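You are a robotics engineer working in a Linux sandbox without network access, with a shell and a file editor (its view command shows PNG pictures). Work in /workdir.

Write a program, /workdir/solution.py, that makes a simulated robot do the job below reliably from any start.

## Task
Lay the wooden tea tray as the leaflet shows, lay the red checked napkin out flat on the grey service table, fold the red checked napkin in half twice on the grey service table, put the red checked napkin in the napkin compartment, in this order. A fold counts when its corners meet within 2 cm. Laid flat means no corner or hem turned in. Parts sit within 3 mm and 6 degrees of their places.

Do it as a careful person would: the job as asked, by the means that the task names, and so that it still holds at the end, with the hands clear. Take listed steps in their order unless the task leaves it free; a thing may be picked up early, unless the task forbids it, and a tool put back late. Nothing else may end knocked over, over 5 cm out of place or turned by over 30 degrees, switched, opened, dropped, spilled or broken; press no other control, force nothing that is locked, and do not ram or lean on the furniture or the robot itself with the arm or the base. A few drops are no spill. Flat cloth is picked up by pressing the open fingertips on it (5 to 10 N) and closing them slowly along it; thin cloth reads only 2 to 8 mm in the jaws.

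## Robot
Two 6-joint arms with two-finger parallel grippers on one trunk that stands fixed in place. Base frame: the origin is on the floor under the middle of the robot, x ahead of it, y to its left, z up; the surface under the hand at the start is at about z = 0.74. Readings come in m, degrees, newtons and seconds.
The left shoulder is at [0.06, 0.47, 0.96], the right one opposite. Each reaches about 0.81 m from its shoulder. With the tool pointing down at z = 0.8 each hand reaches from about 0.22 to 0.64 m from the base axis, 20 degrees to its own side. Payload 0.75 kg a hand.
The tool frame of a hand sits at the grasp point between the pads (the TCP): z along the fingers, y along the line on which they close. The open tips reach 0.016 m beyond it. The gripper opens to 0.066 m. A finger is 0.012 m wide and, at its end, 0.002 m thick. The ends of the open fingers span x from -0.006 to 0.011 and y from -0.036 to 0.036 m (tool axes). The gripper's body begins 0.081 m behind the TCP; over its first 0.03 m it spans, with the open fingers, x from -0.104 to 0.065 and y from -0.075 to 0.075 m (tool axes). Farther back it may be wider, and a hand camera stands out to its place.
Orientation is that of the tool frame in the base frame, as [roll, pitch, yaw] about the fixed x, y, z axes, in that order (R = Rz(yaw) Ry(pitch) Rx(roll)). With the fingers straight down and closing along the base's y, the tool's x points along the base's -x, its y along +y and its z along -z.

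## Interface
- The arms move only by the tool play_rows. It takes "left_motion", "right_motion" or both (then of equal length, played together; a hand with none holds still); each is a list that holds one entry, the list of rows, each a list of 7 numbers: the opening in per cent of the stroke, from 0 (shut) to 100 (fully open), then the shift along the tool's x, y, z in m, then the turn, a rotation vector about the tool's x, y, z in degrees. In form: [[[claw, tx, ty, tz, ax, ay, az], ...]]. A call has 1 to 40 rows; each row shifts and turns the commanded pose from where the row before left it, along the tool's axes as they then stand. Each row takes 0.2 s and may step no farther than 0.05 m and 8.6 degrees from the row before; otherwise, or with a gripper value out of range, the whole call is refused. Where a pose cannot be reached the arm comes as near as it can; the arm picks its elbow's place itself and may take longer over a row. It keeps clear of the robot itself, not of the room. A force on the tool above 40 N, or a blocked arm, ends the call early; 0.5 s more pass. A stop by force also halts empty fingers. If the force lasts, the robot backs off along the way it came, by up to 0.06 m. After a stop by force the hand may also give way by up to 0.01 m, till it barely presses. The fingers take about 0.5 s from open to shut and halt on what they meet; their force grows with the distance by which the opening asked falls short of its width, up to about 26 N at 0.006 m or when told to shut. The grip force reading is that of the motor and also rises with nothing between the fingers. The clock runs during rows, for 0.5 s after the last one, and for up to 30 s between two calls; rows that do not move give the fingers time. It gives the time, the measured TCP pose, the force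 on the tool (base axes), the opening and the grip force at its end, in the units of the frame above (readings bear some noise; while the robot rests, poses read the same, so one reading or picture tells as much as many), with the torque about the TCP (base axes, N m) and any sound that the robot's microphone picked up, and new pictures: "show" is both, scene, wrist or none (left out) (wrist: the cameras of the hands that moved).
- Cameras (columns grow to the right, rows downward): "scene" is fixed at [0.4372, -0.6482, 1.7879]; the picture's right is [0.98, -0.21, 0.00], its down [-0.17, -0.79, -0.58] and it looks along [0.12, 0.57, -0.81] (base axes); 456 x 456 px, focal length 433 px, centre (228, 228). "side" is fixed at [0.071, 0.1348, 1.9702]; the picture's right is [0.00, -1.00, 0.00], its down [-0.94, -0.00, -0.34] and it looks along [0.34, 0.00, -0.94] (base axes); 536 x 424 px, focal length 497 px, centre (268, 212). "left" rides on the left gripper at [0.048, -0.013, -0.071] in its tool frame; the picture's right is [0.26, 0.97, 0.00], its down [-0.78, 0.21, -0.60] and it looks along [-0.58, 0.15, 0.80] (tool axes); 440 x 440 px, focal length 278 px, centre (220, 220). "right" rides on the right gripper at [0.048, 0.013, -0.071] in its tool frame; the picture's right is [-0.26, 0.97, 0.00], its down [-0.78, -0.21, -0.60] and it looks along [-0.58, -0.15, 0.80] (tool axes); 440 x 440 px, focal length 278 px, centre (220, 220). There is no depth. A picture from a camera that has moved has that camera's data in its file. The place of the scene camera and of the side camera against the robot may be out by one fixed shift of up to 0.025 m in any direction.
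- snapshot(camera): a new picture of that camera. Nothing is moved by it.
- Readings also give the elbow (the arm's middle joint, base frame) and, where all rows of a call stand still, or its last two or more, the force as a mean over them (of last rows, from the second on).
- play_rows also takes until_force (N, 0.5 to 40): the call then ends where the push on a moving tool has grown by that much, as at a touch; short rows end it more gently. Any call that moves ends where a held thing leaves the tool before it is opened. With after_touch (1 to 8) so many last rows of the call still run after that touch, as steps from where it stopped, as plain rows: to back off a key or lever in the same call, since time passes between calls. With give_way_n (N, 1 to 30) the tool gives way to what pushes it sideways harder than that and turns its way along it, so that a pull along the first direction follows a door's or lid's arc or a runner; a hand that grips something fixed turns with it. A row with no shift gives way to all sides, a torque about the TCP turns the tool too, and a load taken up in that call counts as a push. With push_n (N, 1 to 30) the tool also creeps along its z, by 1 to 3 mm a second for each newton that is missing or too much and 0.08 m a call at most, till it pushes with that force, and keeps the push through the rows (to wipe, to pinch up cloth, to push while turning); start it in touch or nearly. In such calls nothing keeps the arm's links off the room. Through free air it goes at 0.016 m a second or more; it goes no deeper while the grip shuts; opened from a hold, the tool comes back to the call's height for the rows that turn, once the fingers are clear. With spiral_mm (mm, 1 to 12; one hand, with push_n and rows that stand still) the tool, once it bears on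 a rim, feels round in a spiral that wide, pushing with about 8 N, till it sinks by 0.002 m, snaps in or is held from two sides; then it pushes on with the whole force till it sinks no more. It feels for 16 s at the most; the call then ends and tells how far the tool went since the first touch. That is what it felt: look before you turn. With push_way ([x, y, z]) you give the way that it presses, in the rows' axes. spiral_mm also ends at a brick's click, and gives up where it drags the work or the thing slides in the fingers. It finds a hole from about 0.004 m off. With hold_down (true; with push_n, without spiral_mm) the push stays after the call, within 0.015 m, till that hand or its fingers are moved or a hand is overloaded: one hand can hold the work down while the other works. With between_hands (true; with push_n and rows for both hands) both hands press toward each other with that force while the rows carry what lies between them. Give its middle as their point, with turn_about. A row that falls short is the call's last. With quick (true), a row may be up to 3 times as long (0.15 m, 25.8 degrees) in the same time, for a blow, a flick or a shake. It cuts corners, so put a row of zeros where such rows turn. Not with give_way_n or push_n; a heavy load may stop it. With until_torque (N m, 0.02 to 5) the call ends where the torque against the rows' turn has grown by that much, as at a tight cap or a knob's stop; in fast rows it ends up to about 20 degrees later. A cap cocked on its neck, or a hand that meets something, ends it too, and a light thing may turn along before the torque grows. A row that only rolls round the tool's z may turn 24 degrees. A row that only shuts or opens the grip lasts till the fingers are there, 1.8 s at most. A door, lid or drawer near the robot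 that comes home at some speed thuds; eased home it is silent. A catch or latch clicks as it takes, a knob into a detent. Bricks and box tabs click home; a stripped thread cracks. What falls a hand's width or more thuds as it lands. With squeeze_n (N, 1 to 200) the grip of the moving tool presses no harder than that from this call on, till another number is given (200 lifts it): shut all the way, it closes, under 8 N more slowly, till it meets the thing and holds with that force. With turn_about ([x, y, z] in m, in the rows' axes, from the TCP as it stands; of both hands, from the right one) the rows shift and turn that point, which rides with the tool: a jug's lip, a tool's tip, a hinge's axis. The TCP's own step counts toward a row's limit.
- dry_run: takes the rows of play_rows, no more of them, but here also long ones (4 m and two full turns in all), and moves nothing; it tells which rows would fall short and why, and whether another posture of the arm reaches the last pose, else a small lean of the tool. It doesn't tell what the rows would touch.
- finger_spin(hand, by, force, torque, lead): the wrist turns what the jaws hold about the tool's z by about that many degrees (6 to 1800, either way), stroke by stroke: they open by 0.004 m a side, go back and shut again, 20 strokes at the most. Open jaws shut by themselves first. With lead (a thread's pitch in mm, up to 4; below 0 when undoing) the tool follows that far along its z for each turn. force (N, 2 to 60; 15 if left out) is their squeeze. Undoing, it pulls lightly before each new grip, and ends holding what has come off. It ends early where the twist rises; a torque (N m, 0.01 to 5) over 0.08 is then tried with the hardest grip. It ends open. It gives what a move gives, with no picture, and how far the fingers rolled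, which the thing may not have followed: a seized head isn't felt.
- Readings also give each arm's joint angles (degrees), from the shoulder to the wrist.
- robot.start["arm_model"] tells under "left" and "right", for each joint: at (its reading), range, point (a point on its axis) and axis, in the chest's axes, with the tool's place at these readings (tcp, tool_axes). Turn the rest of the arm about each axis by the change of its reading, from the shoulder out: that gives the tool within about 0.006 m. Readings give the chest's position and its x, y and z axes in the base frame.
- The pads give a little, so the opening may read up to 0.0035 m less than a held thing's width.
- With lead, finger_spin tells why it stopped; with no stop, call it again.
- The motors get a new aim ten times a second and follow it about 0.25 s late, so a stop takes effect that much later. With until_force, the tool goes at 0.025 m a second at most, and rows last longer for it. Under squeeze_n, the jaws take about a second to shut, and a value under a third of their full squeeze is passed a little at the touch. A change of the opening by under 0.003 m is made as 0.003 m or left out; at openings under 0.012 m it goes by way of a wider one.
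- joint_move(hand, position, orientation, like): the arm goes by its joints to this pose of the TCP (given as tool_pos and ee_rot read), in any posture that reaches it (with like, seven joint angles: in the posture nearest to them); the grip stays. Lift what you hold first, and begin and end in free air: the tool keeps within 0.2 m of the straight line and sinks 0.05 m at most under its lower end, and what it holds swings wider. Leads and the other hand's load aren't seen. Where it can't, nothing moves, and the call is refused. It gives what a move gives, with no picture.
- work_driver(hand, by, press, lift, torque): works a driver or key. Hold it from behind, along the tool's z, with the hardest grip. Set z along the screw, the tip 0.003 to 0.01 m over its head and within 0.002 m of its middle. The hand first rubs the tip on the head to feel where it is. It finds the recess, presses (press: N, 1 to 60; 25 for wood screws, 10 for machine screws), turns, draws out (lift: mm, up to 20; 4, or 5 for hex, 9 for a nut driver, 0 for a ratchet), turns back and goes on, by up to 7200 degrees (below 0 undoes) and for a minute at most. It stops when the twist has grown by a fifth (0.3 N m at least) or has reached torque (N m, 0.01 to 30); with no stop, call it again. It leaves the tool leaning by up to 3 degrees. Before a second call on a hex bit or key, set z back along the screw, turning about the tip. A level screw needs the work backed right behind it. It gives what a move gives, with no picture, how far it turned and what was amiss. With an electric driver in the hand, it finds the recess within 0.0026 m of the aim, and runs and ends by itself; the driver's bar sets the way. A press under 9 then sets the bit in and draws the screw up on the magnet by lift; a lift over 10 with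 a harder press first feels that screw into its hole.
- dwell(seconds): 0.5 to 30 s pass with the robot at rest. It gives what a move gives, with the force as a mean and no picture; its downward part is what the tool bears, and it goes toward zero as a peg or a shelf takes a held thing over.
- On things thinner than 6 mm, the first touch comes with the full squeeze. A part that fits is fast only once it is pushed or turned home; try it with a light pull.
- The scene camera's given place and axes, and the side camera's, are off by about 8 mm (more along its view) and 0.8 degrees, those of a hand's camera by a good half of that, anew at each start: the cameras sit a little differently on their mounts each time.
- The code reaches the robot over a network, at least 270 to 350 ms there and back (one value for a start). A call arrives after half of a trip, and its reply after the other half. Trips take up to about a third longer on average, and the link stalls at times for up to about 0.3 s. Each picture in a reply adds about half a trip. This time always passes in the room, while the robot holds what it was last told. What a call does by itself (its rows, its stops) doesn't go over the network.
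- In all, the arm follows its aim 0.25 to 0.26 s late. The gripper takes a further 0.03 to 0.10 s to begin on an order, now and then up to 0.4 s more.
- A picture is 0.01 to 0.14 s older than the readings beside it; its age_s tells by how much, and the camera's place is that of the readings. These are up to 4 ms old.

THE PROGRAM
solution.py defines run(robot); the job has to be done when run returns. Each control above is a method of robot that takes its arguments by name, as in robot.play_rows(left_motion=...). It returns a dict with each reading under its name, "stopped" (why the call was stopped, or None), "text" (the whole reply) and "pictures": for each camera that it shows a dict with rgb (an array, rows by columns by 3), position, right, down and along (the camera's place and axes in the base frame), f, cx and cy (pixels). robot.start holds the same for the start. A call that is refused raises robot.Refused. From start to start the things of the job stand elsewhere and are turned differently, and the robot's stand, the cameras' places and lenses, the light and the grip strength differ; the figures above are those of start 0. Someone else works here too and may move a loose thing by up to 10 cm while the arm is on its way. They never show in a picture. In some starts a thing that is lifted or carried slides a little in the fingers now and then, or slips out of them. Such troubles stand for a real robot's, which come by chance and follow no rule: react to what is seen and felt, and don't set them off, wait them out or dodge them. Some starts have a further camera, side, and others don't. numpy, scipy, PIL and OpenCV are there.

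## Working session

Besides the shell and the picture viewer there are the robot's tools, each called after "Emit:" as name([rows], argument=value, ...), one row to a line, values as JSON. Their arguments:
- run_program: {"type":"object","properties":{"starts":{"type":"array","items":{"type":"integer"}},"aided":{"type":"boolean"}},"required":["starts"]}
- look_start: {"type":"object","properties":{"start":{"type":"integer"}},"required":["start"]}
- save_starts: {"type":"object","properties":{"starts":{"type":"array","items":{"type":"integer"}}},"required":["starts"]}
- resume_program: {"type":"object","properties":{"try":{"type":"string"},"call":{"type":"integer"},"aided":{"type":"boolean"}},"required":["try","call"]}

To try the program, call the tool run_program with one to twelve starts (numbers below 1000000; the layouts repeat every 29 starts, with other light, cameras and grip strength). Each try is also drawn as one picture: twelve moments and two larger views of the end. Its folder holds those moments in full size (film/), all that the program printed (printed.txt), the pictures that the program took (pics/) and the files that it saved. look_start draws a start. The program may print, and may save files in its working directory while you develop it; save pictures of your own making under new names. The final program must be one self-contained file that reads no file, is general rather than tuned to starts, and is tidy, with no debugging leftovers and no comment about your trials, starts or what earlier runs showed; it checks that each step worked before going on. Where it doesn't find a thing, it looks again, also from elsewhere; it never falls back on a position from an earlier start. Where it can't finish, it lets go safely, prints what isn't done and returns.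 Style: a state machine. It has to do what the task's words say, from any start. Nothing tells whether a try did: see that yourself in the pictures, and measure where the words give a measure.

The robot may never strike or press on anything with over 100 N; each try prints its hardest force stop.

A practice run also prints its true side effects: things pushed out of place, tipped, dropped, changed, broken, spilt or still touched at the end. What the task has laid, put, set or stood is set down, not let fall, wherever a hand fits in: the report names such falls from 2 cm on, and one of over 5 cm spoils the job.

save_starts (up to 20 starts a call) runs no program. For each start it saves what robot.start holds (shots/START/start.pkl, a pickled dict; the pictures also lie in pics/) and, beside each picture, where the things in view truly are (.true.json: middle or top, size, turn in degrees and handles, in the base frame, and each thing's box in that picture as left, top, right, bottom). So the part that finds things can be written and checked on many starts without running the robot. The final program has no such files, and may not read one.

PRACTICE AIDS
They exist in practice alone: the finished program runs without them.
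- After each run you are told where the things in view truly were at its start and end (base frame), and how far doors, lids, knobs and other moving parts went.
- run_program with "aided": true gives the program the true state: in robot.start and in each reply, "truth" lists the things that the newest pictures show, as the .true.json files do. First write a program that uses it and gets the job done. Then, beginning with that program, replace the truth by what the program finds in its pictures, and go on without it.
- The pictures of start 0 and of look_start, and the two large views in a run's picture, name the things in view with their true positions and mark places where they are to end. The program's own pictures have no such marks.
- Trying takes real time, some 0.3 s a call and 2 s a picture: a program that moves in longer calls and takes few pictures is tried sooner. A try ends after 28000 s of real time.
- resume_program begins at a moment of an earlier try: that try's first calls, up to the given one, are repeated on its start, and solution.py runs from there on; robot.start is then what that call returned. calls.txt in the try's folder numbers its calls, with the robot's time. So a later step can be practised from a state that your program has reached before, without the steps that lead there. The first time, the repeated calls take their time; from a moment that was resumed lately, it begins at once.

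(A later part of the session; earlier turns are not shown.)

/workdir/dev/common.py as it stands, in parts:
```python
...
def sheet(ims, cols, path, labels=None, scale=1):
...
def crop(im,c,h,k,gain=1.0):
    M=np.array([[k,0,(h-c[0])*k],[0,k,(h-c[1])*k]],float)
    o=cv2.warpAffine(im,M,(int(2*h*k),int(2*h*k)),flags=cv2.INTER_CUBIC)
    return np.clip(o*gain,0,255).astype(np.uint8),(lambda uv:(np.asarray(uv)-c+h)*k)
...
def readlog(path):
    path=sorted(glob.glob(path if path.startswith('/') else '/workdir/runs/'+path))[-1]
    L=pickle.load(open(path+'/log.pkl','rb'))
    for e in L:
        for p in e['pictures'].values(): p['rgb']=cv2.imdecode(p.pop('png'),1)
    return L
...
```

Emit:
run_program(starts=[61,62,76,82,84,70,85,69,60,78,63,72], aided=true)

```text
start 61: the program ran to its end; ended at 94 s after 31 calls; force stops 0; side effects: none; picture: runs/016_start61/film.png
truly, at the start (base frame, m): small steel teapot middle [0.762, 0.454, 0.78], turned 132.0 degrees; tea infuser middle [0.436, 0.349, 0.764], turned -46.0 degrees; teapot lid middle [0.539, 0.218, 0.755], turned -156.0 degrees; clay cup middle [0.579, 0.334, 0.771], turned -178.0 degrees; red checked napkin middle [0.46, 0.023, 0.74], its own corners [[0.298, 0.195, 0.741], [0.291, -0.128, 0.741], [0.613, -0.142, 0.741], [0.621, 0.181, 0.741]], 100% lying open; grey service table top [0.62, 0.04, 0.74], turned -90.0 degrees; napkin compartment top [0.419, -0.305, 0.746], turned -90.0 degrees; wooden tea tray middle [0.488, -0.305, 0.753], turned -90.0 degrees
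truly, at the end (base frame, m): small steel teapot middle [0.743, 0.406, 0.78], turned 141.0 degrees; tea infuser middle [0.436, 0.349, 0.764], turned -46.0 degrees; teapot lid middle [0.539, 0.218, 0.755], turned -156.0 degrees; clay cup middle [0.579, 0.334, 0.771], turned -178.0 degrees; red checked napkin middle [0.46, 0.023, 0.74], its own corners [[0.298, 0.195, 0.741], [0.291, -0.128, 0.741], [0.613, -0.142, 0.741], [0.621, 0.181, 0.741]], 100% lying open; grey service table top [0.62, 0.04, 0.74], turned -90.0 degrees; napkin compartment top [0.419, -0.305, 0.746], turned -90.0 degrees; wooden tea tray middle [0.488, -0.305, 0.753], turned -90.0 degrees
Traceback (most recent call last):
  File "/workdir/dev/harness.py", line 27, in run
    try: fn(r)
         ~~^^^
  File "solution.py", line 6, in main
    tea(s)
    ~~~^^^
  File "/workdir/dev/xt.py", line 53, in tea
    move(s,'right',p,goal,p is POT,W,.013 if p is INFUSER else 0)
    ~~~~^^^^^^^^^^^^^^^^^^^^^^^^^^^^^^^^^^^^^^^^^^^^^^^^^^^^^^^^^
  File "/workdir/dev/xt.py", line 17, in move
    src=tpose(s,p); T('far'); transit(s,h,viewpoint(arm,src([0,0,p.height]),.21,0,0),opening=FULL_OPENING,rest=1,show=True)
                              ~~~~~~~^^^^^^^^^^^^^^^^^^^^^^^^^^^^^^^^^^^^^^^^^^^^^^^^^^^^^^^^^^^^^^^^^^^^^^^^^^^^^^^^^^^^^^
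  File "/workdir/dev/xt.py", line 10, in transit
    a=s.rig[h].pose; up=lambda Q:Q.raised(max(.885-Q.p[2],0)); return s.rig.go(h,up(a),up(P),P,**kw)
                                                                                       ~~^^^
  File "/workdir/dev/xt.py", line 10, in <lambda>
    a=s.rig[h].pose; up=lambda Q:Q.raised(max(.885-Q.p[2],0)); return s.rig.go(h,up(a),up(P),P,**kw)
                                 ^^^^^^^^
AttributeError: 'NoneType' object has no attribute 'raised'
AttributeError: 'NoneType' object has no attribute 'raised' | real 148

start 62: the program ran to its end; ended at 414 s after 178 calls; force stops 0; side effects: none; picture: runs/016_start62/film.png
truly, at the start (base frame, m): small steel teapot middle [0.674, 0.226, 0.78], turned 164.0 degrees; tea infuser middle [0.432, 0.202, 0.764], turned 110.0 degrees; teapot lid middle [0.311, 0.279, 0.755], turned -58.0 degrees; clay cup middle [0.292, 0.39, 0.771], turned -156.0 degrees; red checked napkin middle [0.374, 0.016, 0.74], its own corners [[0.199, 0.174, 0.741], [0.218, -0.148, 0.741], [0.541, -0.136, 0.741], [0.522, 0.187, 0.741]], 100% lying open; grey service table top [0.52, 0.04, 0.74], turned -90.0 degrees; napkin compartment top [0.319, -0.305, 0.746], turned -90.0 degrees; wooden tea tray middle [0.388, -0.305, 0.753], turned -90.0 degrees
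truly, at the end (base frame, m): small steel teapot middle [0.496, -0.366, 0.788], turned -112.0 degrees; tea infuser middle [0.502, -0.366, 0.83], turned 46.0 degrees; teapot lid middle [0.332, -0.324, 0.761], turned -60.0 degrees; clay cup middle [0.485, -0.234, 0.779], turned 144.0 degrees; red checked napkin middle [0.337, -0.016, 0.743], its own corners [[0.189, 0.163, 0.741], [0.215, -0.16, 0.741], [0.536, -0.123, 0.743], [0.337, -0.025, 0.768]], 66% lying open; grey service table top [0.52, 0.04, 0.74], turned -90.0 degrees; napkin compartment top [0.319, -0.305, 0.746], turned -90.0 degrees; wooden tea tray middle [0.388, -0.305, 0.753], turned -90.0 degrees; tea tray leaflet middle [0.714, -0.095, 0.873], turned -101.0 degrees
Traceback (most recent call last):
  File "/workdir/dev/harness.py", line 27, in run
    try: fn(r)
         ~~^^^
  File "solution.py", line 7, in main
    fold1b(s,max(.42,s.tray.p[0]-.208+.175),.205 if s.tray.p[0]<.46 else .235)
    ~~~~~~^^^^^^^^^^^^^^^^^^^^^^^^^^^^^^^^^^^^^^^^^^^^^^^^^^^^^^^^^^^^^^^^^^^^
  File "/workdir/dev/xq.py", line 96, in fold1b
    s.r.tag='pinch'; E=edges(s,span,.045); span=span.through(E['left'][0]-li*span.outward('left'),E['right'][0]-.012*span.outward('right'))
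                       ~~~~~^^^^^^^^^^^^^
  File "/workdir/dev/xq.py", line 26, in edges
    E=look_at_edges(s.rig,span,w); return E
  File "/workdir/dev/src/g_folding.py", line 105, in look_at_edges
    reach, strip = Cloth(pictures, end, 0.1).edge(end, outward, 0.018)
                   ~~~~~~~~~~~~~~~~~~~~~~~~~~~~~~^^^^^^^^^^^^^^^^^^^^^
  File "/workdir/dev/src/f_napkin.py", line 89, in edge
    raise Trouble("an edge of the napkin is hidden")
lib.Trouble: an edge of the napkin is hidden
lib.Trouble: an edge of the napkin is hidden | real 909

start 76: the program ran to its end; ended at 524 s after 245 calls; force stops 0; side effects: none; picture: runs/016_start76/film.png
truly, at the start (base frame, m): small steel teapot middle [0.497, 0.481, 0.78], turned 83.0 degrees; tea infuser middle [0.475, 0.278, 0.764], turned 87.0 degrees; teapot lid middle [0.439, 0.614, 0.755], turned -130.0 degrees; clay cup middle [0.295, 0.311, 0.771], turned -60.0 degrees; red checked napkin middle [0.394, 0.062, 0.74], its own corners [[0.315, 0.284, 0.741], [0.189, -0.007, 0.715], [0.465, -0.132, 0.771], [0.604, 0.142, 0.741]], 100% lying open; grey service table top [0.57, 0.09, 0.74], turned -90.0 degrees; napkin compartment top [0.369, -0.255, 0.746], turned -90.0 degrees; wooden tea tray middle [0.438, -0.255, 0.753], turned -90.0 degrees
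truly, at the end (base frame, m): small steel teapot middle [0.54, -0.29, 0.788], turned -89.0 degrees; tea infuser middle [0.541, -0.286, 0.797], turned 5.0 degrees; teapot lid middle [0.541, -0.287, 0.829], turned -180.0 degrees; clay cup middle [0.541, -0.183, 0.779], turned -81.0 degrees; red checked napkin middle [0.341, 0.191, 0.743], its own corners [[0.235, 0.338, 0.741], [0.282, 0.073, 0.741], [0.277, 0.068, 0.744], [0.278, 0.355, 0.741]], 50% lying open; grey service table top [0.57, 0.09, 0.74], turned -90.0 degrees; napkin compartment top [0.369, -0.255, 0.746], turned -90.0 degrees; wooden tea tray middle [0.438, -0.255, 0.753], turned -90.0 degrees
done | real 1373

start 82: the program ran to its end; ended at 530 s after 234 calls; force stops 1, the hardest at 40 N; side effects: none; picture: runs/016_start82/film.png
truly, at the start (base frame, m): small steel teapot middle [0.588, 0.442, 0.78], turned 53.0 degrees; tea infuser middle [0.51, 0.288, 0.764], turned 6.0 degrees; teapot lid middle [0.339, 0.27, 0.755], turned -105.0 degrees; clay cup middle [0.45, 0.42, 0.771], turned -104.0 degrees; red checked napkin middle [0.435, 0.051, 0.741], its own corners [[0.327, 0.257, 0.755], [0.231, -0.048, 0.741], [0.538, -0.149, 0.741], [0.632, 0.16, 0.741]], 100% lying open; grey service table top [0.52, 0.04, 0.74], turned -90.0 degrees; napkin compartment top [0.319, -0.305, 0.746], turned -90.0 degrees; wooden tea tray middle [0.388, -0.305, 0.753], turned -90.0 degrees; tea tray leaflet middle [0.697, -0.17, 0.873], turned -91.0 degrees
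truly, at the end (base frame, m): small steel teapot middle [0.545, -0.142, 0.778], turned 4.0 degrees; tea infuser middle [0.464, -0.08, 0.764], turned -98.0 degrees; teapot lid middle [0.544, -0.143, 0.834], turned -152.0 degrees; clay cup middle [0.49, -0.232, 0.779], turned 166.0 degrees; red checked napkin middle [0.359, 0.202, 0.742], its own corners [[0.271, 0.357, 0.741], [0.286, 0.065, 0.741], [0.291, 0.08, 0.741], [0.297, 0.366, 0.741]], 50% lying open; grey service table top [0.52, 0.04, 0.74], turned -90.0 degrees; napkin compartment top [0.32, -0.307, 0.746], turned -91.0 degrees; wooden tea tray middle [0.389, -0.307, 0.753], turned -91.0 degrees
done | real 1427

start 84: the program ran to its end; ended at 410 s after 183 calls; force stops 0; side effects: none; picture: runs/016_start84/film.png
truly, at the start (base frame, m): small steel teapot middle [0.636, 0.304, 0.78], turned -27.0 degrees; tea infuser middle [0.452, 0.38, 0.764], turned -48.0 degrees; teapot lid middle [0.402, 0.245, 0.755], turned 105.0 degrees; clay cup middle [0.494, 0.513, 0.771], turned -38.0 degrees; red checked napkin middle [0.466, 0.053, 0.741], its own corners [[0.382, 0.26, 0.777], [0.255, -0.024, 0.74], [0.547, -0.157, 0.741], [0.673, 0.141, 0.741]], 100% lying open; grey service table top [0.62, 0.04, 0.74], turned -90.0 degrees; napkin compartment top [0.419, -0.305, 0.746], turned -90.0 degrees; wooden tea tray middle [0.488, -0.305, 0.753], turned -90.0 degrees
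truly, at the end (base frame, m): small steel teapot middle [0.599, -0.352, 0.788], turned -94.0 degrees; tea infuser middle [0.6, -0.349, 0.797], turned -147.0 degrees; teapot lid middle [0.599, -0.345, 0.84], turned 44.0 degrees; clay cup middle [0.593, -0.227, 0.78], turned -89.0 degrees; red checked napkin middle [0.582, -0.249, 0.781], its own corners [[0.605, -0.319, 0.849], [0.456, -0.197, 0.759], [0.537, -0.182, 0.741], [0.677, -0.187, 0.771]], 41% lying open; grey service table top [0.62, 0.04, 0.74], turned -90.0 degrees; napkin compartment top [0.419, -0.305, 0.746], turned -90.0 degrees; wooden tea tray middle [0.488, -0.305, 0.753], turned -90.0 degrees; tea tray leaflet middle [0.815, -0.263, 0.873], turned -99.0 degrees
Traceback (most recent call last):
  File "/workdir/dev/harness.py", line 27, in run
    try: fn(r)
         ~~^^^
  File "solution.py", line 7, in main
    fold1b(s,max(.42,s.tray.p[0]-.208+.175),.205 if s.tray.p[0]<.46 else .235)
    ~~~~~~^^^^^^^^^^^^^^^^^^^^^^^^^^^^^^^^^^^^^^^^^^^^^^^^^^^^^^^^^^^^^^^^^^^^
  File "/workdir/dev/xq.py", line 96, in fold1b
    s.r.tag='pinch'; E=edges(s,span,.045); span=span.through(E['left'][0]-li*span.outward('left'),E['right'][0]-.012*span.outward('right'))
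                       ~~~~~^^^^^^^^^^^^^
  File "/workdir/dev/xq.py", line 26, in edges
    E=look_at_edges(s.rig,span,w); return E
  File "/workdir/dev/src/g_folding.py", line 105, in look_at_edges
    reach, strip = Cloth(pictures, end, 0.1).edge(end, outward, 0.018)
                   ~~~~~^^^^^^^^^^^^^^^^^^^^
  File "/workdir/dev/src/f_napkin.py", line 53, in __init__
    raise Trouble("the napkin is not in sight")
lib.Trouble: the napkin is not in sight
lib.Trouble: the napkin is not in sight | real 1202

start 70: the program ran to its end; ended at 524 s after 240 calls; force stops 0; side effects: none; picture: runs/016_start70/film.png
truly, at the start (base frame, m): small steel teapot middle [0.331, 0.482, 0.78], turned 155.0 degrees; tea infuser middle [0.491, 0.342, 0.764], turned 35.0 degrees; teapot lid middle [0.369, 0.279, 0.755], turned -64.0 degrees; clay cup middle [0.28, 0.373, 0.771], turned -2.0 degrees; red checked napkin middle [0.395, 0.083, 0.74], its own corners [[0.233, 0.255, 0.741], [0.226, -0.068, 0.741], [0.548, -0.082, 0.741], [0.556, 0.241, 0.741]], 100% lying open; grey service table top [0.52, 0.09, 0.74], turned -90.0 degrees; napkin compartment top [0.319, -0.255, 0.746], turned -90.0 degrees; wooden tea tray middle [0.388, -0.255, 0.753], turned -90.0 degrees; tea tray leaflet middle [0.727, -0.086, 0.873], turned -83.0 degrees
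truly, at the end (base frame, m): small steel teapot middle [0.496, -0.298, 0.788], turned -92.0 degrees; tea infuser middle [0.496, -0.295, 0.797], turned -53.0 degrees; teapot lid middle [0.497, -0.295, 0.833], turned -140.0 degrees; clay cup middle [0.492, -0.179, 0.779], turned -43.0 degrees; red checked napkin middle [0.334, 0.191, 0.743], its own corners [[0.23, 0.337, 0.741], [0.267, 0.075, 0.741], [0.277, 0.063, 0.742], [0.274, 0.356, 0.741]], 49% lying open; grey service table top [0.52, 0.09, 0.74], turned -90.0 degrees; napkin compartment top [0.319, -0.255, 0.746], turned -90.0 degrees; wooden tea tray middle [0.388, -0.255, 0.753], turned -90.0 degrees
done | real 1340

start 85: the program ran to its end; ended at 554 s after 235 calls; force stops 4, the hardest at 44 N; side effects: none; picture: runs/016_start85/film.png
truly, at the start (base frame, m): small steel teapot middle [0.645, 0.434, 0.78], turned -173.0 degrees; tea infuser middle [0.492, 0.446, 0.764], turned -17.0 degrees; teapot lid middle [0.299, 0.42, 0.755], turned -92.0 degrees; clay cup middle [0.571, 0.315, 0.771], turned 63.0 degrees; red checked napkin middle [0.411, 0.093, 0.74], its own corners [[0.216, 0.228, 0.741], [0.276, -0.09, 0.741], [0.595, -0.036, 0.741], [0.535, 0.281, 0.741]], 100% lying open; grey service table top [0.57, 0.09, 0.74], turned -90.0 degrees; napkin compartment top [0.369, -0.255, 0.746], turned -90.0 degrees; wooden tea tray middle [0.438, -0.255, 0.753], turned -90.0 degrees
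truly, at the end (base frame, m): small steel teapot middle [0.39, -0.026, 0.78], turned -173.0 degrees; tea infuser middle [0.391, -0.025, 0.789], turned -112.0 degrees; teapot lid middle [0.391, -0.026, 0.821], turned -150.0 degrees; clay cup middle [0.543, -0.179, 0.779], turned -11.0 degrees; red checked napkin middle [0.34, 0.195, 0.743], its own corners [[0.251, 0.345, 0.741], [0.292, 0.053, 0.741], [0.281, 0.071, 0.752], [0.276, 0.36, 0.741]], 49% lying open; grey service table top [0.57, 0.09, 0.74], turned -90.0 degrees; napkin compartment top [0.369, -0.255, 0.746], turned -90.0 degrees; wooden tea tray middle [0.438, -0.255, 0.753], turned -90.0 degrees
done | real 1540

start 69: the program ran to its end; ended at 534 s after 236 calls; force stops 0; side effects: none; picture: runs/016_start69/film.png
truly, at the start (base frame, m): small steel teapot middle [0.554, 0.366, 0.78], turned 119.0 degrees; tea infuser middle [0.407, 0.376, 0.764], turned -174.0 degrees; teapot lid middle [0.228, 0.207, 0.755], turned -99.0 degrees; clay cup middle [0.293, 0.43, 0.771], turned -39.0 degrees; red checked napkin middle [0.421, 0.075, 0.74], its own corners [[0.322, 0.29, 0.741], [0.212, -0.014, 0.741], [0.514, -0.13, 0.741], [0.624, 0.174, 0.741]], 100% lying open; grey service table top [0.52, 0.04, 0.74], turned -90.0 degrees; napkin compartment top [0.319, -0.305, 0.746], turned -90.0 degrees; wooden tea tray middle [0.388, -0.305, 0.753], turned -90.0 degrees; tea tray leaflet middle [0.698, -0.271, 0.873], turned -88.0 degrees
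truly, at the end (base frame, m): small steel teapot middle [0.493, -0.343, 0.788], turned -77.0 degrees; tea infuser middle [0.494, -0.34, 0.797], turned 106.0 degrees; teapot lid middle [0.494, -0.341, 0.829], turned 53.0 degrees; clay cup middle [0.491, -0.23, 0.779], turned -84.0 degrees; red checked napkin middle [0.345, 0.199, 0.742], its own corners [[0.252, 0.354, 0.741], [0.273, 0.068, 0.749], [0.27, 0.066, 0.749], [0.282, 0.365, 0.741]], 51% lying open; grey service table top [0.52, 0.04, 0.74], turned -90.0 degrees; napkin compartment top [0.319, -0.305, 0.746], turned -90.0 degrees; wooden tea tray middle [0.388, -0.305, 0.753], turned -90.0 degrees
done | real 1388

start 60: the program ran to its end; ended at 505 s after 227 calls; force stops 0; side effects: none; picture: runs/016_start60/film.png
truly, at the start (base frame, m): small steel teapot middle [0.498, 0.237, 0.78], turned -171.0 degrees; tea infuser middle [0.292, 0.215, 0.764], turned 12.0 degrees; teapot lid middle [0.288, 0.348, 0.755], turned 26.0 degrees; clay cup middle [0.427, 0.385, 0.771], turned -132.0 degrees; red checked napkin middle [0.414, 0.011, 0.74], its own corners [[0.22, 0.147, 0.741], [0.278, -0.171, 0.741], [0.597, -0.12, 0.741], [0.539, 0.198, 0.741]], 100% lying open; grey service table top [0.52, 0.04, 0.74], turned -90.0 degrees; napkin compartment top [0.319, -0.305, 0.746], turned -90.0 degrees; wooden tea tray middle [0.388, -0.305, 0.753], turned -90.0 degrees; tea tray leaflet middle [0.705, -0.183, 0.873], turned -98.0 degrees
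truly, at the end (base frame, m): small steel teapot middle [0.482, -0.349, 0.788], turned -96.0 degrees; tea infuser middle [0.483, -0.346, 0.797], turned -25.0 degrees; teapot lid middle [0.482, -0.346, 0.829], turned -45.0 degrees; clay cup middle [0.49, -0.233, 0.779], turned 164.0 degrees; red checked napkin middle [0.358, 0.193, 0.742], its own corners [[0.258, 0.344, 0.741], [0.293, 0.038, 0.741], [0.291, 0.048, 0.741], [0.293, 0.36, 0.741]], 52% lying open; grey service table top [0.52, 0.04, 0.74], turned -90.0 degrees; napkin compartment top [0.319, -0.305, 0.746], turned -90.0 degrees; wooden tea tray middle [0.388, -0.305, 0.753], turned -90.0 degrees
done | real 1232

start 78: the program ran to its end; ended at 519 s after 240 calls; force stops 0; side effects: none; picture: runs/016_start78/film.png
truly, at the start (base frame, m): small steel teapot middle [0.459, 0.215, 0.78], turned 3.0 degrees; tea infuser middle [0.386, 0.431, 0.764], turned -5.0 degrees; teapot lid middle [0.298, 0.382, 0.755], turned -87.0 degrees; clay cup middle [0.388, 0.331, 0.771], turned 57.0 degrees; red checked napkin middle [0.396, 0.002, 0.74], its own corners [[0.203, 0.14, 0.741], [0.258, -0.179, 0.741], [0.578, -0.13, 0.741], [0.523, 0.188, 0.741]], 100% lying open; grey service table top [0.52, 0.04, 0.74], turned -90.0 degrees; napkin compartment top [0.319, -0.305, 0.746], turned -90.0 degrees; wooden tea tray middle [0.388, -0.305, 0.753], turned -90.0 degrees
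truly, at the end (base frame, m): small steel teapot middle [0.489, -0.345, 0.788], turned -89.0 degrees; tea infuser middle [0.488, -0.342, 0.797], turned -87.0 degrees; teapot lid middle [0.488, -0.344, 0.834], turned -168.0 degrees; clay cup middle [0.49, -0.232, 0.779], turned 24.0 degrees; red checked napkin middle [0.342, 0.184, 0.748], its own corners [[0.205, 0.304, 0.741], [0.33, 0.024, 0.754], [0.298, 0.069, 0.741], [0.35, 0.346, 0.742]], 49% lying open; grey service table top [0.52, 0.04, 0.74], turned -90.0 degrees; napkin compartment top [0.319, -0.305, 0.746], turned -90.0 degrees; wooden tea tray middle [0.388, -0.305, 0.753], turned -90.0 degrees
done | real 1317

start 63: the program ran to its end; ended at 571 s after 254 calls; force stops 1, the hardest at 40 N; side effects: none; picture: runs/016_start63/film.png
truly, at the start (base frame, m): small steel teapot middle [0.539, 0.492, 0.78], turned -147.0 degrees; tea infuser middle [0.452, 0.294, 0.764], turned 158.0 degrees; teapot lid middle [0.654, 0.266, 0.755], turned 89.0 degrees; clay cup middle [0.313, 0.293, 0.771], turned 84.0 degrees; red checked napkin middle [0.437, 0.047, 0.741], its own corners [[0.22, 0.139, 0.741], [0.346, -0.134, 0.779], [0.644, -0.043, 0.741], [0.521, 0.255, 0.741]], 100% lying open; grey service table top [0.57, 0.09, 0.74], turned -90.0 degrees; napkin compartment top [0.369, -0.255, 0.746], turned -90.0 degrees; wooden tea tray middle [0.438, -0.255, 0.753], turned -90.0 degrees
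truly, at the end (base frame, m): small steel teapot middle [0.548, -0.305, 0.788], turned -73.0 degrees; tea infuser middle [0.547, -0.303, 0.797], turned 71.0 degrees; teapot lid middle [0.547, -0.303, 0.829], turned 8.0 degrees; clay cup middle [0.542, -0.18, 0.779], turned 59.0 degrees; red checked napkin middle [0.323, 0.031, 0.747], its own corners [[0.242, 0.091, 0.741], [0.283, 0.135, 0.751], [0.263, 0.095, 0.741], [0.258, 0.091, 0.741]], 24% lying open; grey service table top [0.57, 0.09, 0.74], turned -90.0 degrees; napkin compartment top [0.369, -0.255, 0.746], turned -90.0 degrees; wooden tea tray middle [0.438, -0.255, 0.753], turned -90.0 degrees; tea tray leaflet middle [0.743, -0.151, 0.873], turned -94.0 degrees
done | real 1547

start 72: the program ran to its end; ended at 105 s after 35 calls; force stops 0; side effects: none; picture: runs/016_start72/film.png
truly, at the start (base frame, m): small steel teapot middle [0.459, 0.448, 0.78], turned -82.0 degrees; tea infuser middle [0.294, 0.391, 0.764], turned 102.0 degrees; teapot lid middle [0.433, 0.311, 0.755], turned 35.0 degrees; clay cup middle [0.323, 0.486, 0.771], turned -23.0 degrees; red checked napkin middle [0.386, 0.087, 0.74], its own corners [[0.193, 0.219, 0.729], [0.252, -0.097, 0.741], [0.57, -0.041, 0.741], [0.509, 0.276, 0.741]], 100% lying open; grey service table top [0.57, 0.09, 0.74], turned -90.0 degrees; napkin compartment top [0.369, -0.255, 0.746], turned -90.0 degrees; wooden tea tray middle [0.438, -0.255, 0.753], turned -90.0 degrees
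truly, at the end (base frame, m): small steel teapot middle [0.41, 0.317, 0.78], turned 159.0 degrees; tea infuser middle [0.294, 0.391, 0.764], turned 102.0 degrees; teapot lid middle [0.463, 0.252, 0.756], turned 62.0 degrees; clay cup middle [0.323, 0.486, 0.771], turned -23.0 degrees; red checked napkin middle [0.386, 0.087, 0.74], its own corners [[0.193, 0.219, 0.729], [0.252, -0.097, 0.741], [0.57, -0.041, 0.741], [0.509, 0.276, 0.741]], 100% lying open; grey service table top [0.57, 0.09, 0.74], turned -90.0 degrees; napkin compartment top [0.369, -0.255, 0.746], turned -90.0 degrees
Traceback (most recent call last):
  File "/workdir/dev/harness.py", line 27, in run
    try: fn(r)
         ~~^^^
  File "solution.py", line 6, in main
    tea(s)
    ~~~^^^
  File "/workdir/dev/xt.py", line 53, in tea
    move(s,'right',p,goal,p is POT,W,.013 if p is INFUSER else 0)
    ~~~~^^^^^^^^^^^^^^^^^^^^^^^^^^^^^^^^^^^^^^^^^^^^^^^^^^^^^^^^^
  File "/workdir/dev/xt.py", line 18, in move
    src=tpose(s,p); take,put=plan_grip(h,p,src,goal,W,keep)
                             ~~~~~~~~~^^^^^^^^^^^^^^^^^^^^^
  File "/workdir/dev/src/i_handling.py", line 64, in plan_grip
    raise Trouble(f"the {hand} hand can't take the {part.name} there")
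lib.Trouble: the right hand can't take the teapot there
lib.Trouble: the right hand can't take the teapot there | real 179
```

```bash
cd /workdir/runs; for s in 61 72 62 82 85 69; do echo "-- $s"; grep -A6 "teapot" 016_start$s/out.txt | grep -v "^--" | head -14 | cut -c1-230; done
```

```text
-- 61
left teapot lean 35 down [1.7 0.3 2.7] [-0.3 -0.2  0. ] shut [-0.4 -1.5  0.9] w 0.0025 33.0 
   gripped [-1.  3. -1.] yaw 1 tilt 1 fresh
   lifted w0.0025 [ 0.7  2.7 -0.8] yaw 0 tilt 1 fresh
   STOP stopped in row 6 (left hand): the held thing left the tool; the commanded pose is now the measured o
   carried w0.0000 [ 19.6  64.4 -19.1] yaw 23 tilt 0 fresh
   set [-0.6  0.9 -5.1] [ 1.1  2.2 -3. ] F [ 0.5 -0.3 -2.2] 
   set [336.4 376.   -1. ] yaw 79 tilt 0 fresh
-- 72
left teapot lean 0 down [0.9 1.  1.2] [-0.5  0.7 -1.3] shut [ 0.2  0.  -0.1] w 0.0025 25.8 
   gripped [ 1. -6.  0.] yaw -4 tilt 0 fresh
   lifted w0.0025 [ 1.  -6.3 -1.8] yaw -4 tilt 1 fresh
   STOP stopped in row 9 (left hand): the held thing left the tool; the commanded pose is now the measured o
   carried w0.0000 [-22.4 -24.  -43.2] yaw -105 tilt 1 fresh
   set [-0.5  2.8  4. ] [ 1.1 -0.9 -1.2] F [-3.   4.6  0.3] 
   set [ 54.7 287.   -1. ] yaw -69 tilt 0 fresh
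lib.Trouble: the right hand can't take the teapot there
-- 62
left teapot lean 25 down [-1.7 -0.4  0.2] [-2.6  0.9 -1.2] shut [-2.9  1.5 -0.8] w 0.0153 18.3 
   gripped [-4.  1.  0.] yaw -8 tilt 0 fresh
   lifted w0.0086 [ -6.1   0.4 -18.2] yaw -8 tilt 0 fresh
   carried w0.0000 [49.  40.  -6.9] yaw 44 tilt 3 fresh
   set [-1.6  1.   3.5] [ 1.1 -1.7  0.7] F [-0.5  1.4  5.7] 
   set [44.1 42.  -1. ] yaw 51 tilt 0 fresh
   AFTER [38.1 38.  -1. ] yaw 48 tilt 1 fresh
right teapot lean 5 down [-0.7 -1.2 -1.6] [-0.5 -0.1  0.5] shut [-0.9  1.9  0.4] w 0.0032 27.5 
   gripped [6. 6. 0.] yaw -8 tilt 1 fresh
   lifted w0.0032 [ 5.8  5.7 -0.5] yaw -8 tilt 0 fresh
   carried w0.0032 [-2.1 -0.1 -0.3] yaw -8 tilt 0 fresh
   set [0.9 0.2 5.9] [-0.4 -0.3  3.9] [-1.  -0.8 -0.8] F [-2.9 -1.1  1.9] 
   set [-3.5  0.3  0. ] yaw -8 tilt 0 fresh
   AFTER [-3.5  0.3  0. ] yaw -8 tilt 0 fresh
-- 82
left teapot lean 0 down [-0.4 -1.4 -0.7] [-0.3 -0.3 -0.7] shut [ 0.4 -0.3  0.6] w 0.0025 33.3 
   gripped [5. 4. 0.] yaw 7 tilt 0 fresh
   lifted w0.0025 [ 4.5  4.3 -1.8] yaw 7 tilt 1 fresh
   carried w0.0020 [ 3.4  0.1 -6.7] yaw 3 tilt 3 fresh
   set [0.8 0.8 2.6] [ 3.7 -2.5  1.4] F [ 1.7 -1.9  5.4] 
   set [ 6.6 -3.  -1. ] yaw 4 tilt 0 fresh
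   AFTER [ 7.6 -3.  -1. ] yaw 2 tilt 0 fresh
right teapot lean 0 down [ 0.6 -1.4  0.5] [ 0.2 -0.9  1.9] shut [-0.5  1.7  4.9] w 0.002 33.0 
   gripped [5. 3. 0.] yaw 6 tilt 1 fresh
   lifted w0.0020 [ 3.2  4.6 -5.7] yaw 6 tilt 4 fresh
   STOP stopped in row 19 (right hand): the held thing left the tool; the commanded pose is now the measured
   carried w0.0000 [ 41.3 135.  -74.6] yaw 68 tilt 90 fresh
   set [ 1.4  0.3 -1.8] [ 0.2 -0.4  4.5] [-1.3  0.8 -1. ] F [2.  0.  1.5] 
   set [-15.8 257.6 -40. ] yaw 96 tilt 90 fresh
-- 85
left teapot lean 0 down [-0.4 -1.2  2. ] [-0.3  0.3  0.7] shut [0.8 0.4 2.6] w 0.003 33.0 
   gripped [-2.  0.  0.] yaw 1 tilt 0 fresh
   lifted w0.0029 [-2.3  0.7 -2.2] yaw 1 tilt 1 fresh
   carried w0.0030 [-3.4 -2.8 -1.3] yaw 0 tilt 1 fresh
   set [ 0.1 -0.   5.1] [ 1.2 -1.6  0.9] F [0.1 0.8 0.7] 
   set [-2. -4. -1.] yaw 1 tilt 1 fresh
   AFTER [-2. -4.  0.] yaw 1 tilt 0 fresh
right teapot lean 0 down [ 0.4 -0.7 -1. ] [0.8 1.3 2.5] shut [2.5 3.7 4.6] w 0.0018 32.7 
   gripped [-1.  0. -1.] yaw 6 tilt 0 fresh
   lifted w0.0000 [  0.7   8.5 -10.2] yaw 6 tilt 0 fresh
   carried w0.0000 [-186.4  319.4  -27.8] yaw -56 tilt 0 fresh
   set [-0.3  0.   4.9] [-0.4 -1.2 -3.3] F [-2.7 -0.7  1. ] 
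   set [-190.9  317.6   -7. ] yaw -56 tilt 0 fresh
   AFTER [-190.9  317.6   -7. ] yaw -56 tilt 0 fresh
-- 69
left teapot lean 0 down [-0.1  0.1  0.3] [-0.1  0.1  0.3] shut [-0.9 -4.7  0.4] w 0.002 24.7 
   gripped [-1.  3. -1.] yaw -4 tilt 1 fresh
   lifted w0.0021 [ 0.2  2.9 -1.9] yaw -4 tilt 1 fresh
   carried w0.0020 [-0.7 -2.7 -2.3] yaw -4 tilt 2 fresh
   set [1.4 0.3 4.4] [ 0.1 -0.1  0.9] F [-0.9  2.   5. ] 
   set [-0.9 -2.  -2. ] yaw -4 tilt 1 fresh
   AFTER [-0.9 -2.  -1. ] yaw -4 tilt 0 fresh
right teapot lean 0 down [0.2 0.7 1.7] [0.1 0.7 0.9] shut [0.2 0.7 1. ] w 0.0031 25.0 
   gripped [2. 5. 0.] yaw 8 tilt 0 fresh
   lifted w0.0030 [ 1.5  5.  -0.6] yaw 8 tilt 1 fresh
   carried w0.0026 [ 4.3 -1.7 -3.5] yaw 13 tilt 1 fresh
   set [-0.2  0.4  5.4] [1.6 0.9 0.5] F [0.9 0.4 4.8] 
   set [ 4.3 -0.1  0. ] yaw 13 tilt 0 fresh
   AFTER [ 4.3 -0.1  0. ] yaw 13 tilt 0 fresh
```

```bash
cd /workdir/runs; for s in 76 82 70 85 69 60 78 63; do echo "-- $s"; grep -A30 "^R F1 low" 016_start$s/out.txt | grep -v "^F1 done\|^F2 done" | cut -c1-200; done
```

```text
-- 76
R F1 low sep 288 w 20 20 | 317,138 -7,140 -9,142 314,128 | max (10, 3)
R F1 done -4,164 -5,-160 -6,-162 6,162 | max 325 top 0.754
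  two [-10.5  -5.1  -4.3  -0.5   2.1  10.7] E 2 1 w 3.7 3.7 z [4. 1.] in 51
  two [-12.2 -12.3 -12.2  -9.5  -9.5  -4.1] E -1 -1 w 10.3 10.3 z [15. 12.] in 46
  two [-12.9 -13.6 -13.7 -12.4 -11.5  -5.8] E -8 -0 w 3.0 3.0 z [ 6. 12.] in 38
done
-- 82
R F1 low sep 292 w 18 20 | 322,128 -1,137 -3,132 318,116 | max (13, 5)
R F1 done -4,164 -13,-158 -8,-160 8,160 | max 325 top 0.755
  two [-14.5 -14.6 -14.6 -12.7 -12.7  -7.4] E 2 -1 w 3.5 3.2 z [1. 1.] in 42
  two [-21.6 -21.8 -21.9 -20.5 -15.2 -10.8] E -1 -4 w 15.2 2.5 z [11.  3.] in 34
  two [-33.2 -33.  -33.1 -31.6 -31.6 -27.3] E -13 -13 w 2.5 2.5 z [13.  3.] in 24
done
-- 70
R F1 low sep 284 w 24 24 | 318,139 -6,142 -9,142 314,129 | max (11, 3)
R F1 done -4,166 -8,-158 -7,-162 7,162 | max 327 top 0.755
  two [-12.8  -1.4   4.4   4.8   8.3] E 3 -2 w 2.7 2.7 z [10. 14.] in 58
  two [-12.   -2.5   2.4   7.4  12. ] E -5 -2 w 3.8 3.8 z [1. 0.] in 51
  two [-12.8  -1.7  -2.4   3.7   8.5] E 6 3 w 3.2 3.2 z [1. 0.] in 47
done
-- 85
R F1 low sep 269 w 22 24 | 294,136 -28,131 -28,133 295,129 | max (7, 2)
R F1 done 1,161 -6,-160 -8,-161 8,161 | max 322 top 0.754
  two [-15.   -3.6  -3.5  -0.    1.8   6.7] E 1 0 w 6.7 6.7 z [ 1. 20.] in 60
  two [-17.1 -11.6 -11.5  -7.5  -3.9   1.8] E -13 -10 w 20.3 3.7 z [ 3. 17.] in 48
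  two [-16.9  -6.1  -6.   -0.5   4.4   9.5] E -12 -27 w 11.8 3.7 z [ 1. 12.] in 45
done
-- 69
R F1 low sep 285 w 24 24 | 320,136 -4,141 -7,141 317,128 | max (9, 3)
R F1 done -1,166 -7,-158 -7,-162 7,162 | max 327 top 0.754
  two [-16.1  -0.3   0.7   1.6   6.6] E 3 -2 w 10.8 10.8 z [4. 1.] in 60
  two [-17.3  -1.6   2.    2.6   9.2] E 5 -7 w 10.5 10.5 z [5. 9.] in 63
  two [-16.9   2.6   5.9  10.7  14.9] E 3 3 w 12.0 3.6 z [ 9. 13.] in 53
done
-- 60
R F1 low sep 289 w 22 19 | 314,132 -9,128 -12,127 311,121 | max (11, 3)
R F1 done -8,164 -5,-158 -4,-161 4,162 | max 326 top 0.755
  two [-11.6  -2.7   0.7   7.   10.8] E 4 2 w 12.3 12.3 z [2. 1.] in 50
  two [-11.9  -3.1  -3.5   0.    6.5  10.5] E -3 -2 w 8.7 8.7 z [1. 0.] in 47
  two [-12.9  -2.4   3.2   9.   13.1] E -7 -6 w 16.1 8.7 z [1. 0.] in 46
done
-- 78
R F1 low sep 188 w 19 19 | 250,195 -53,111 -39,122 265,52 | max (144, 18)
R F1 done -110,136 -25,-166 -36,-152 35,152 | max 323 top 0.789
  two [-25.9 -28.4 -28.4 -27.8 -22.4 -22.5] E -14 -13 w 3.7 3.7 z [17.  0.] in 30
  two [-13.6  -9.2  -6.8  -3.1   2.    7.2] E -5 -1 w 11.5 3.3 z [12.  1.] in 41
  two [-21.4 -21.4 -22.9 -20.5 -20.5 -12.3] E -32 -24 w 4.8 4.8 z [12.  1.] in 31
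done
-- 63
R F1 low sep 291 w 19 23 | 323,135 0,145 -5,141 315,127 | max (11, 6)
R F1 done 1,168 -12,-155 -8,-160 9,160 | max 328 top 0.755
  two [-13.3 -13.1 -13.1 -11.5 -11.5  -6.6] E 4 -1 w 3.0 3.0 z [3. 1.] in 46
  two [-19.2 -19.6 -19.6 -16.  -10.3  -3. ] E -3 -2 w 30.4 3.0 z [18. 15.] in 35
  M lean 8 len 131 clear 49 reach True False
  held [0.0004, 0.003]
C drag c3 [0.258 0.093] -15,0,0 20,-178,153 21,-178,149 | max 237 top 0.919 hand [  41. -175.  149.] w 4 30
  clear [64, 50, 48, 48, 48] reach [True, True, True, True, True] ye 0.073 
C low c3 [0.258 0.093] -15,1,0 -1,-33,47 0,-32,44 | max 60 top 0.816 hand [ 21. -30.  43.] w 4 30
C open c3 [0.258 0.093] -15,1,0 6,-8,6 2,-2,2 | max 24 top 0.793 hand [ 21. -30.  43.] w 296 300
C F2 done c3 [0.258 0.093] -15,1,0 21,37,10 6,1,0 | max 52 top 0.78 hand [  92. -230.  235.] w 654 661
  down r z2.0 r3.1 w45.6 f2 F15 | 
  press r z2.1 r2.9 w44.8 f0 F3 | 
  shut r z3.2 r2.9 w0.8 f2 F4 | 
  lifted r z22.5 r-0.0 w0.4 f0 F-2 | 
no pinch3
done
```

```bash
cd /workdir/dev; cat > shw.py <<'EOF'
"""shw.py RUN "cam:tag#k,..." crop starts"""
import sys
from common import *
run,tags,cr=sys.argv[1:4]; ims=[]; lab=[]; tags=tags.split(','); cx,cy,h,out=map(float,cr.split(','))
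for s in sys.argv[4:]:
    L=readlog(f'{run}_start{s}')
    for t in tags:
        c,t=t.split(':'); k=-1
        if '#' in t: t,k=t.split('#'); k=int(k)
        es=[e for e in L if e['tag']==t and c in e['pictures']]
        if not es: ims.append(np.zeros((10,10,3),np.uint8)); lab.append(''); continue
        im=crop(es[min(k,len(es)-1)]['pictures'][c]['rgb'],np.array([cx,cy]),h,out/2/h)[0]
        ims.append(np.clip(im*(105/max(im.mean(),30))**.8,0,255).astype(np.uint8)); lab.append(f'{s} {t}')
sheet(ims,len(tags) if len(tags)>3 else 6,'/workdir/view/a.png',lab)
EOF
python3 shw.py 016 "left:left teapot near,left:left teapot down,left:left teapot grip,left:left teapot carry,right:right teapot down,right:right teapot grip" 220,190,170,300 82 69 62
```

```text
(no output)
```

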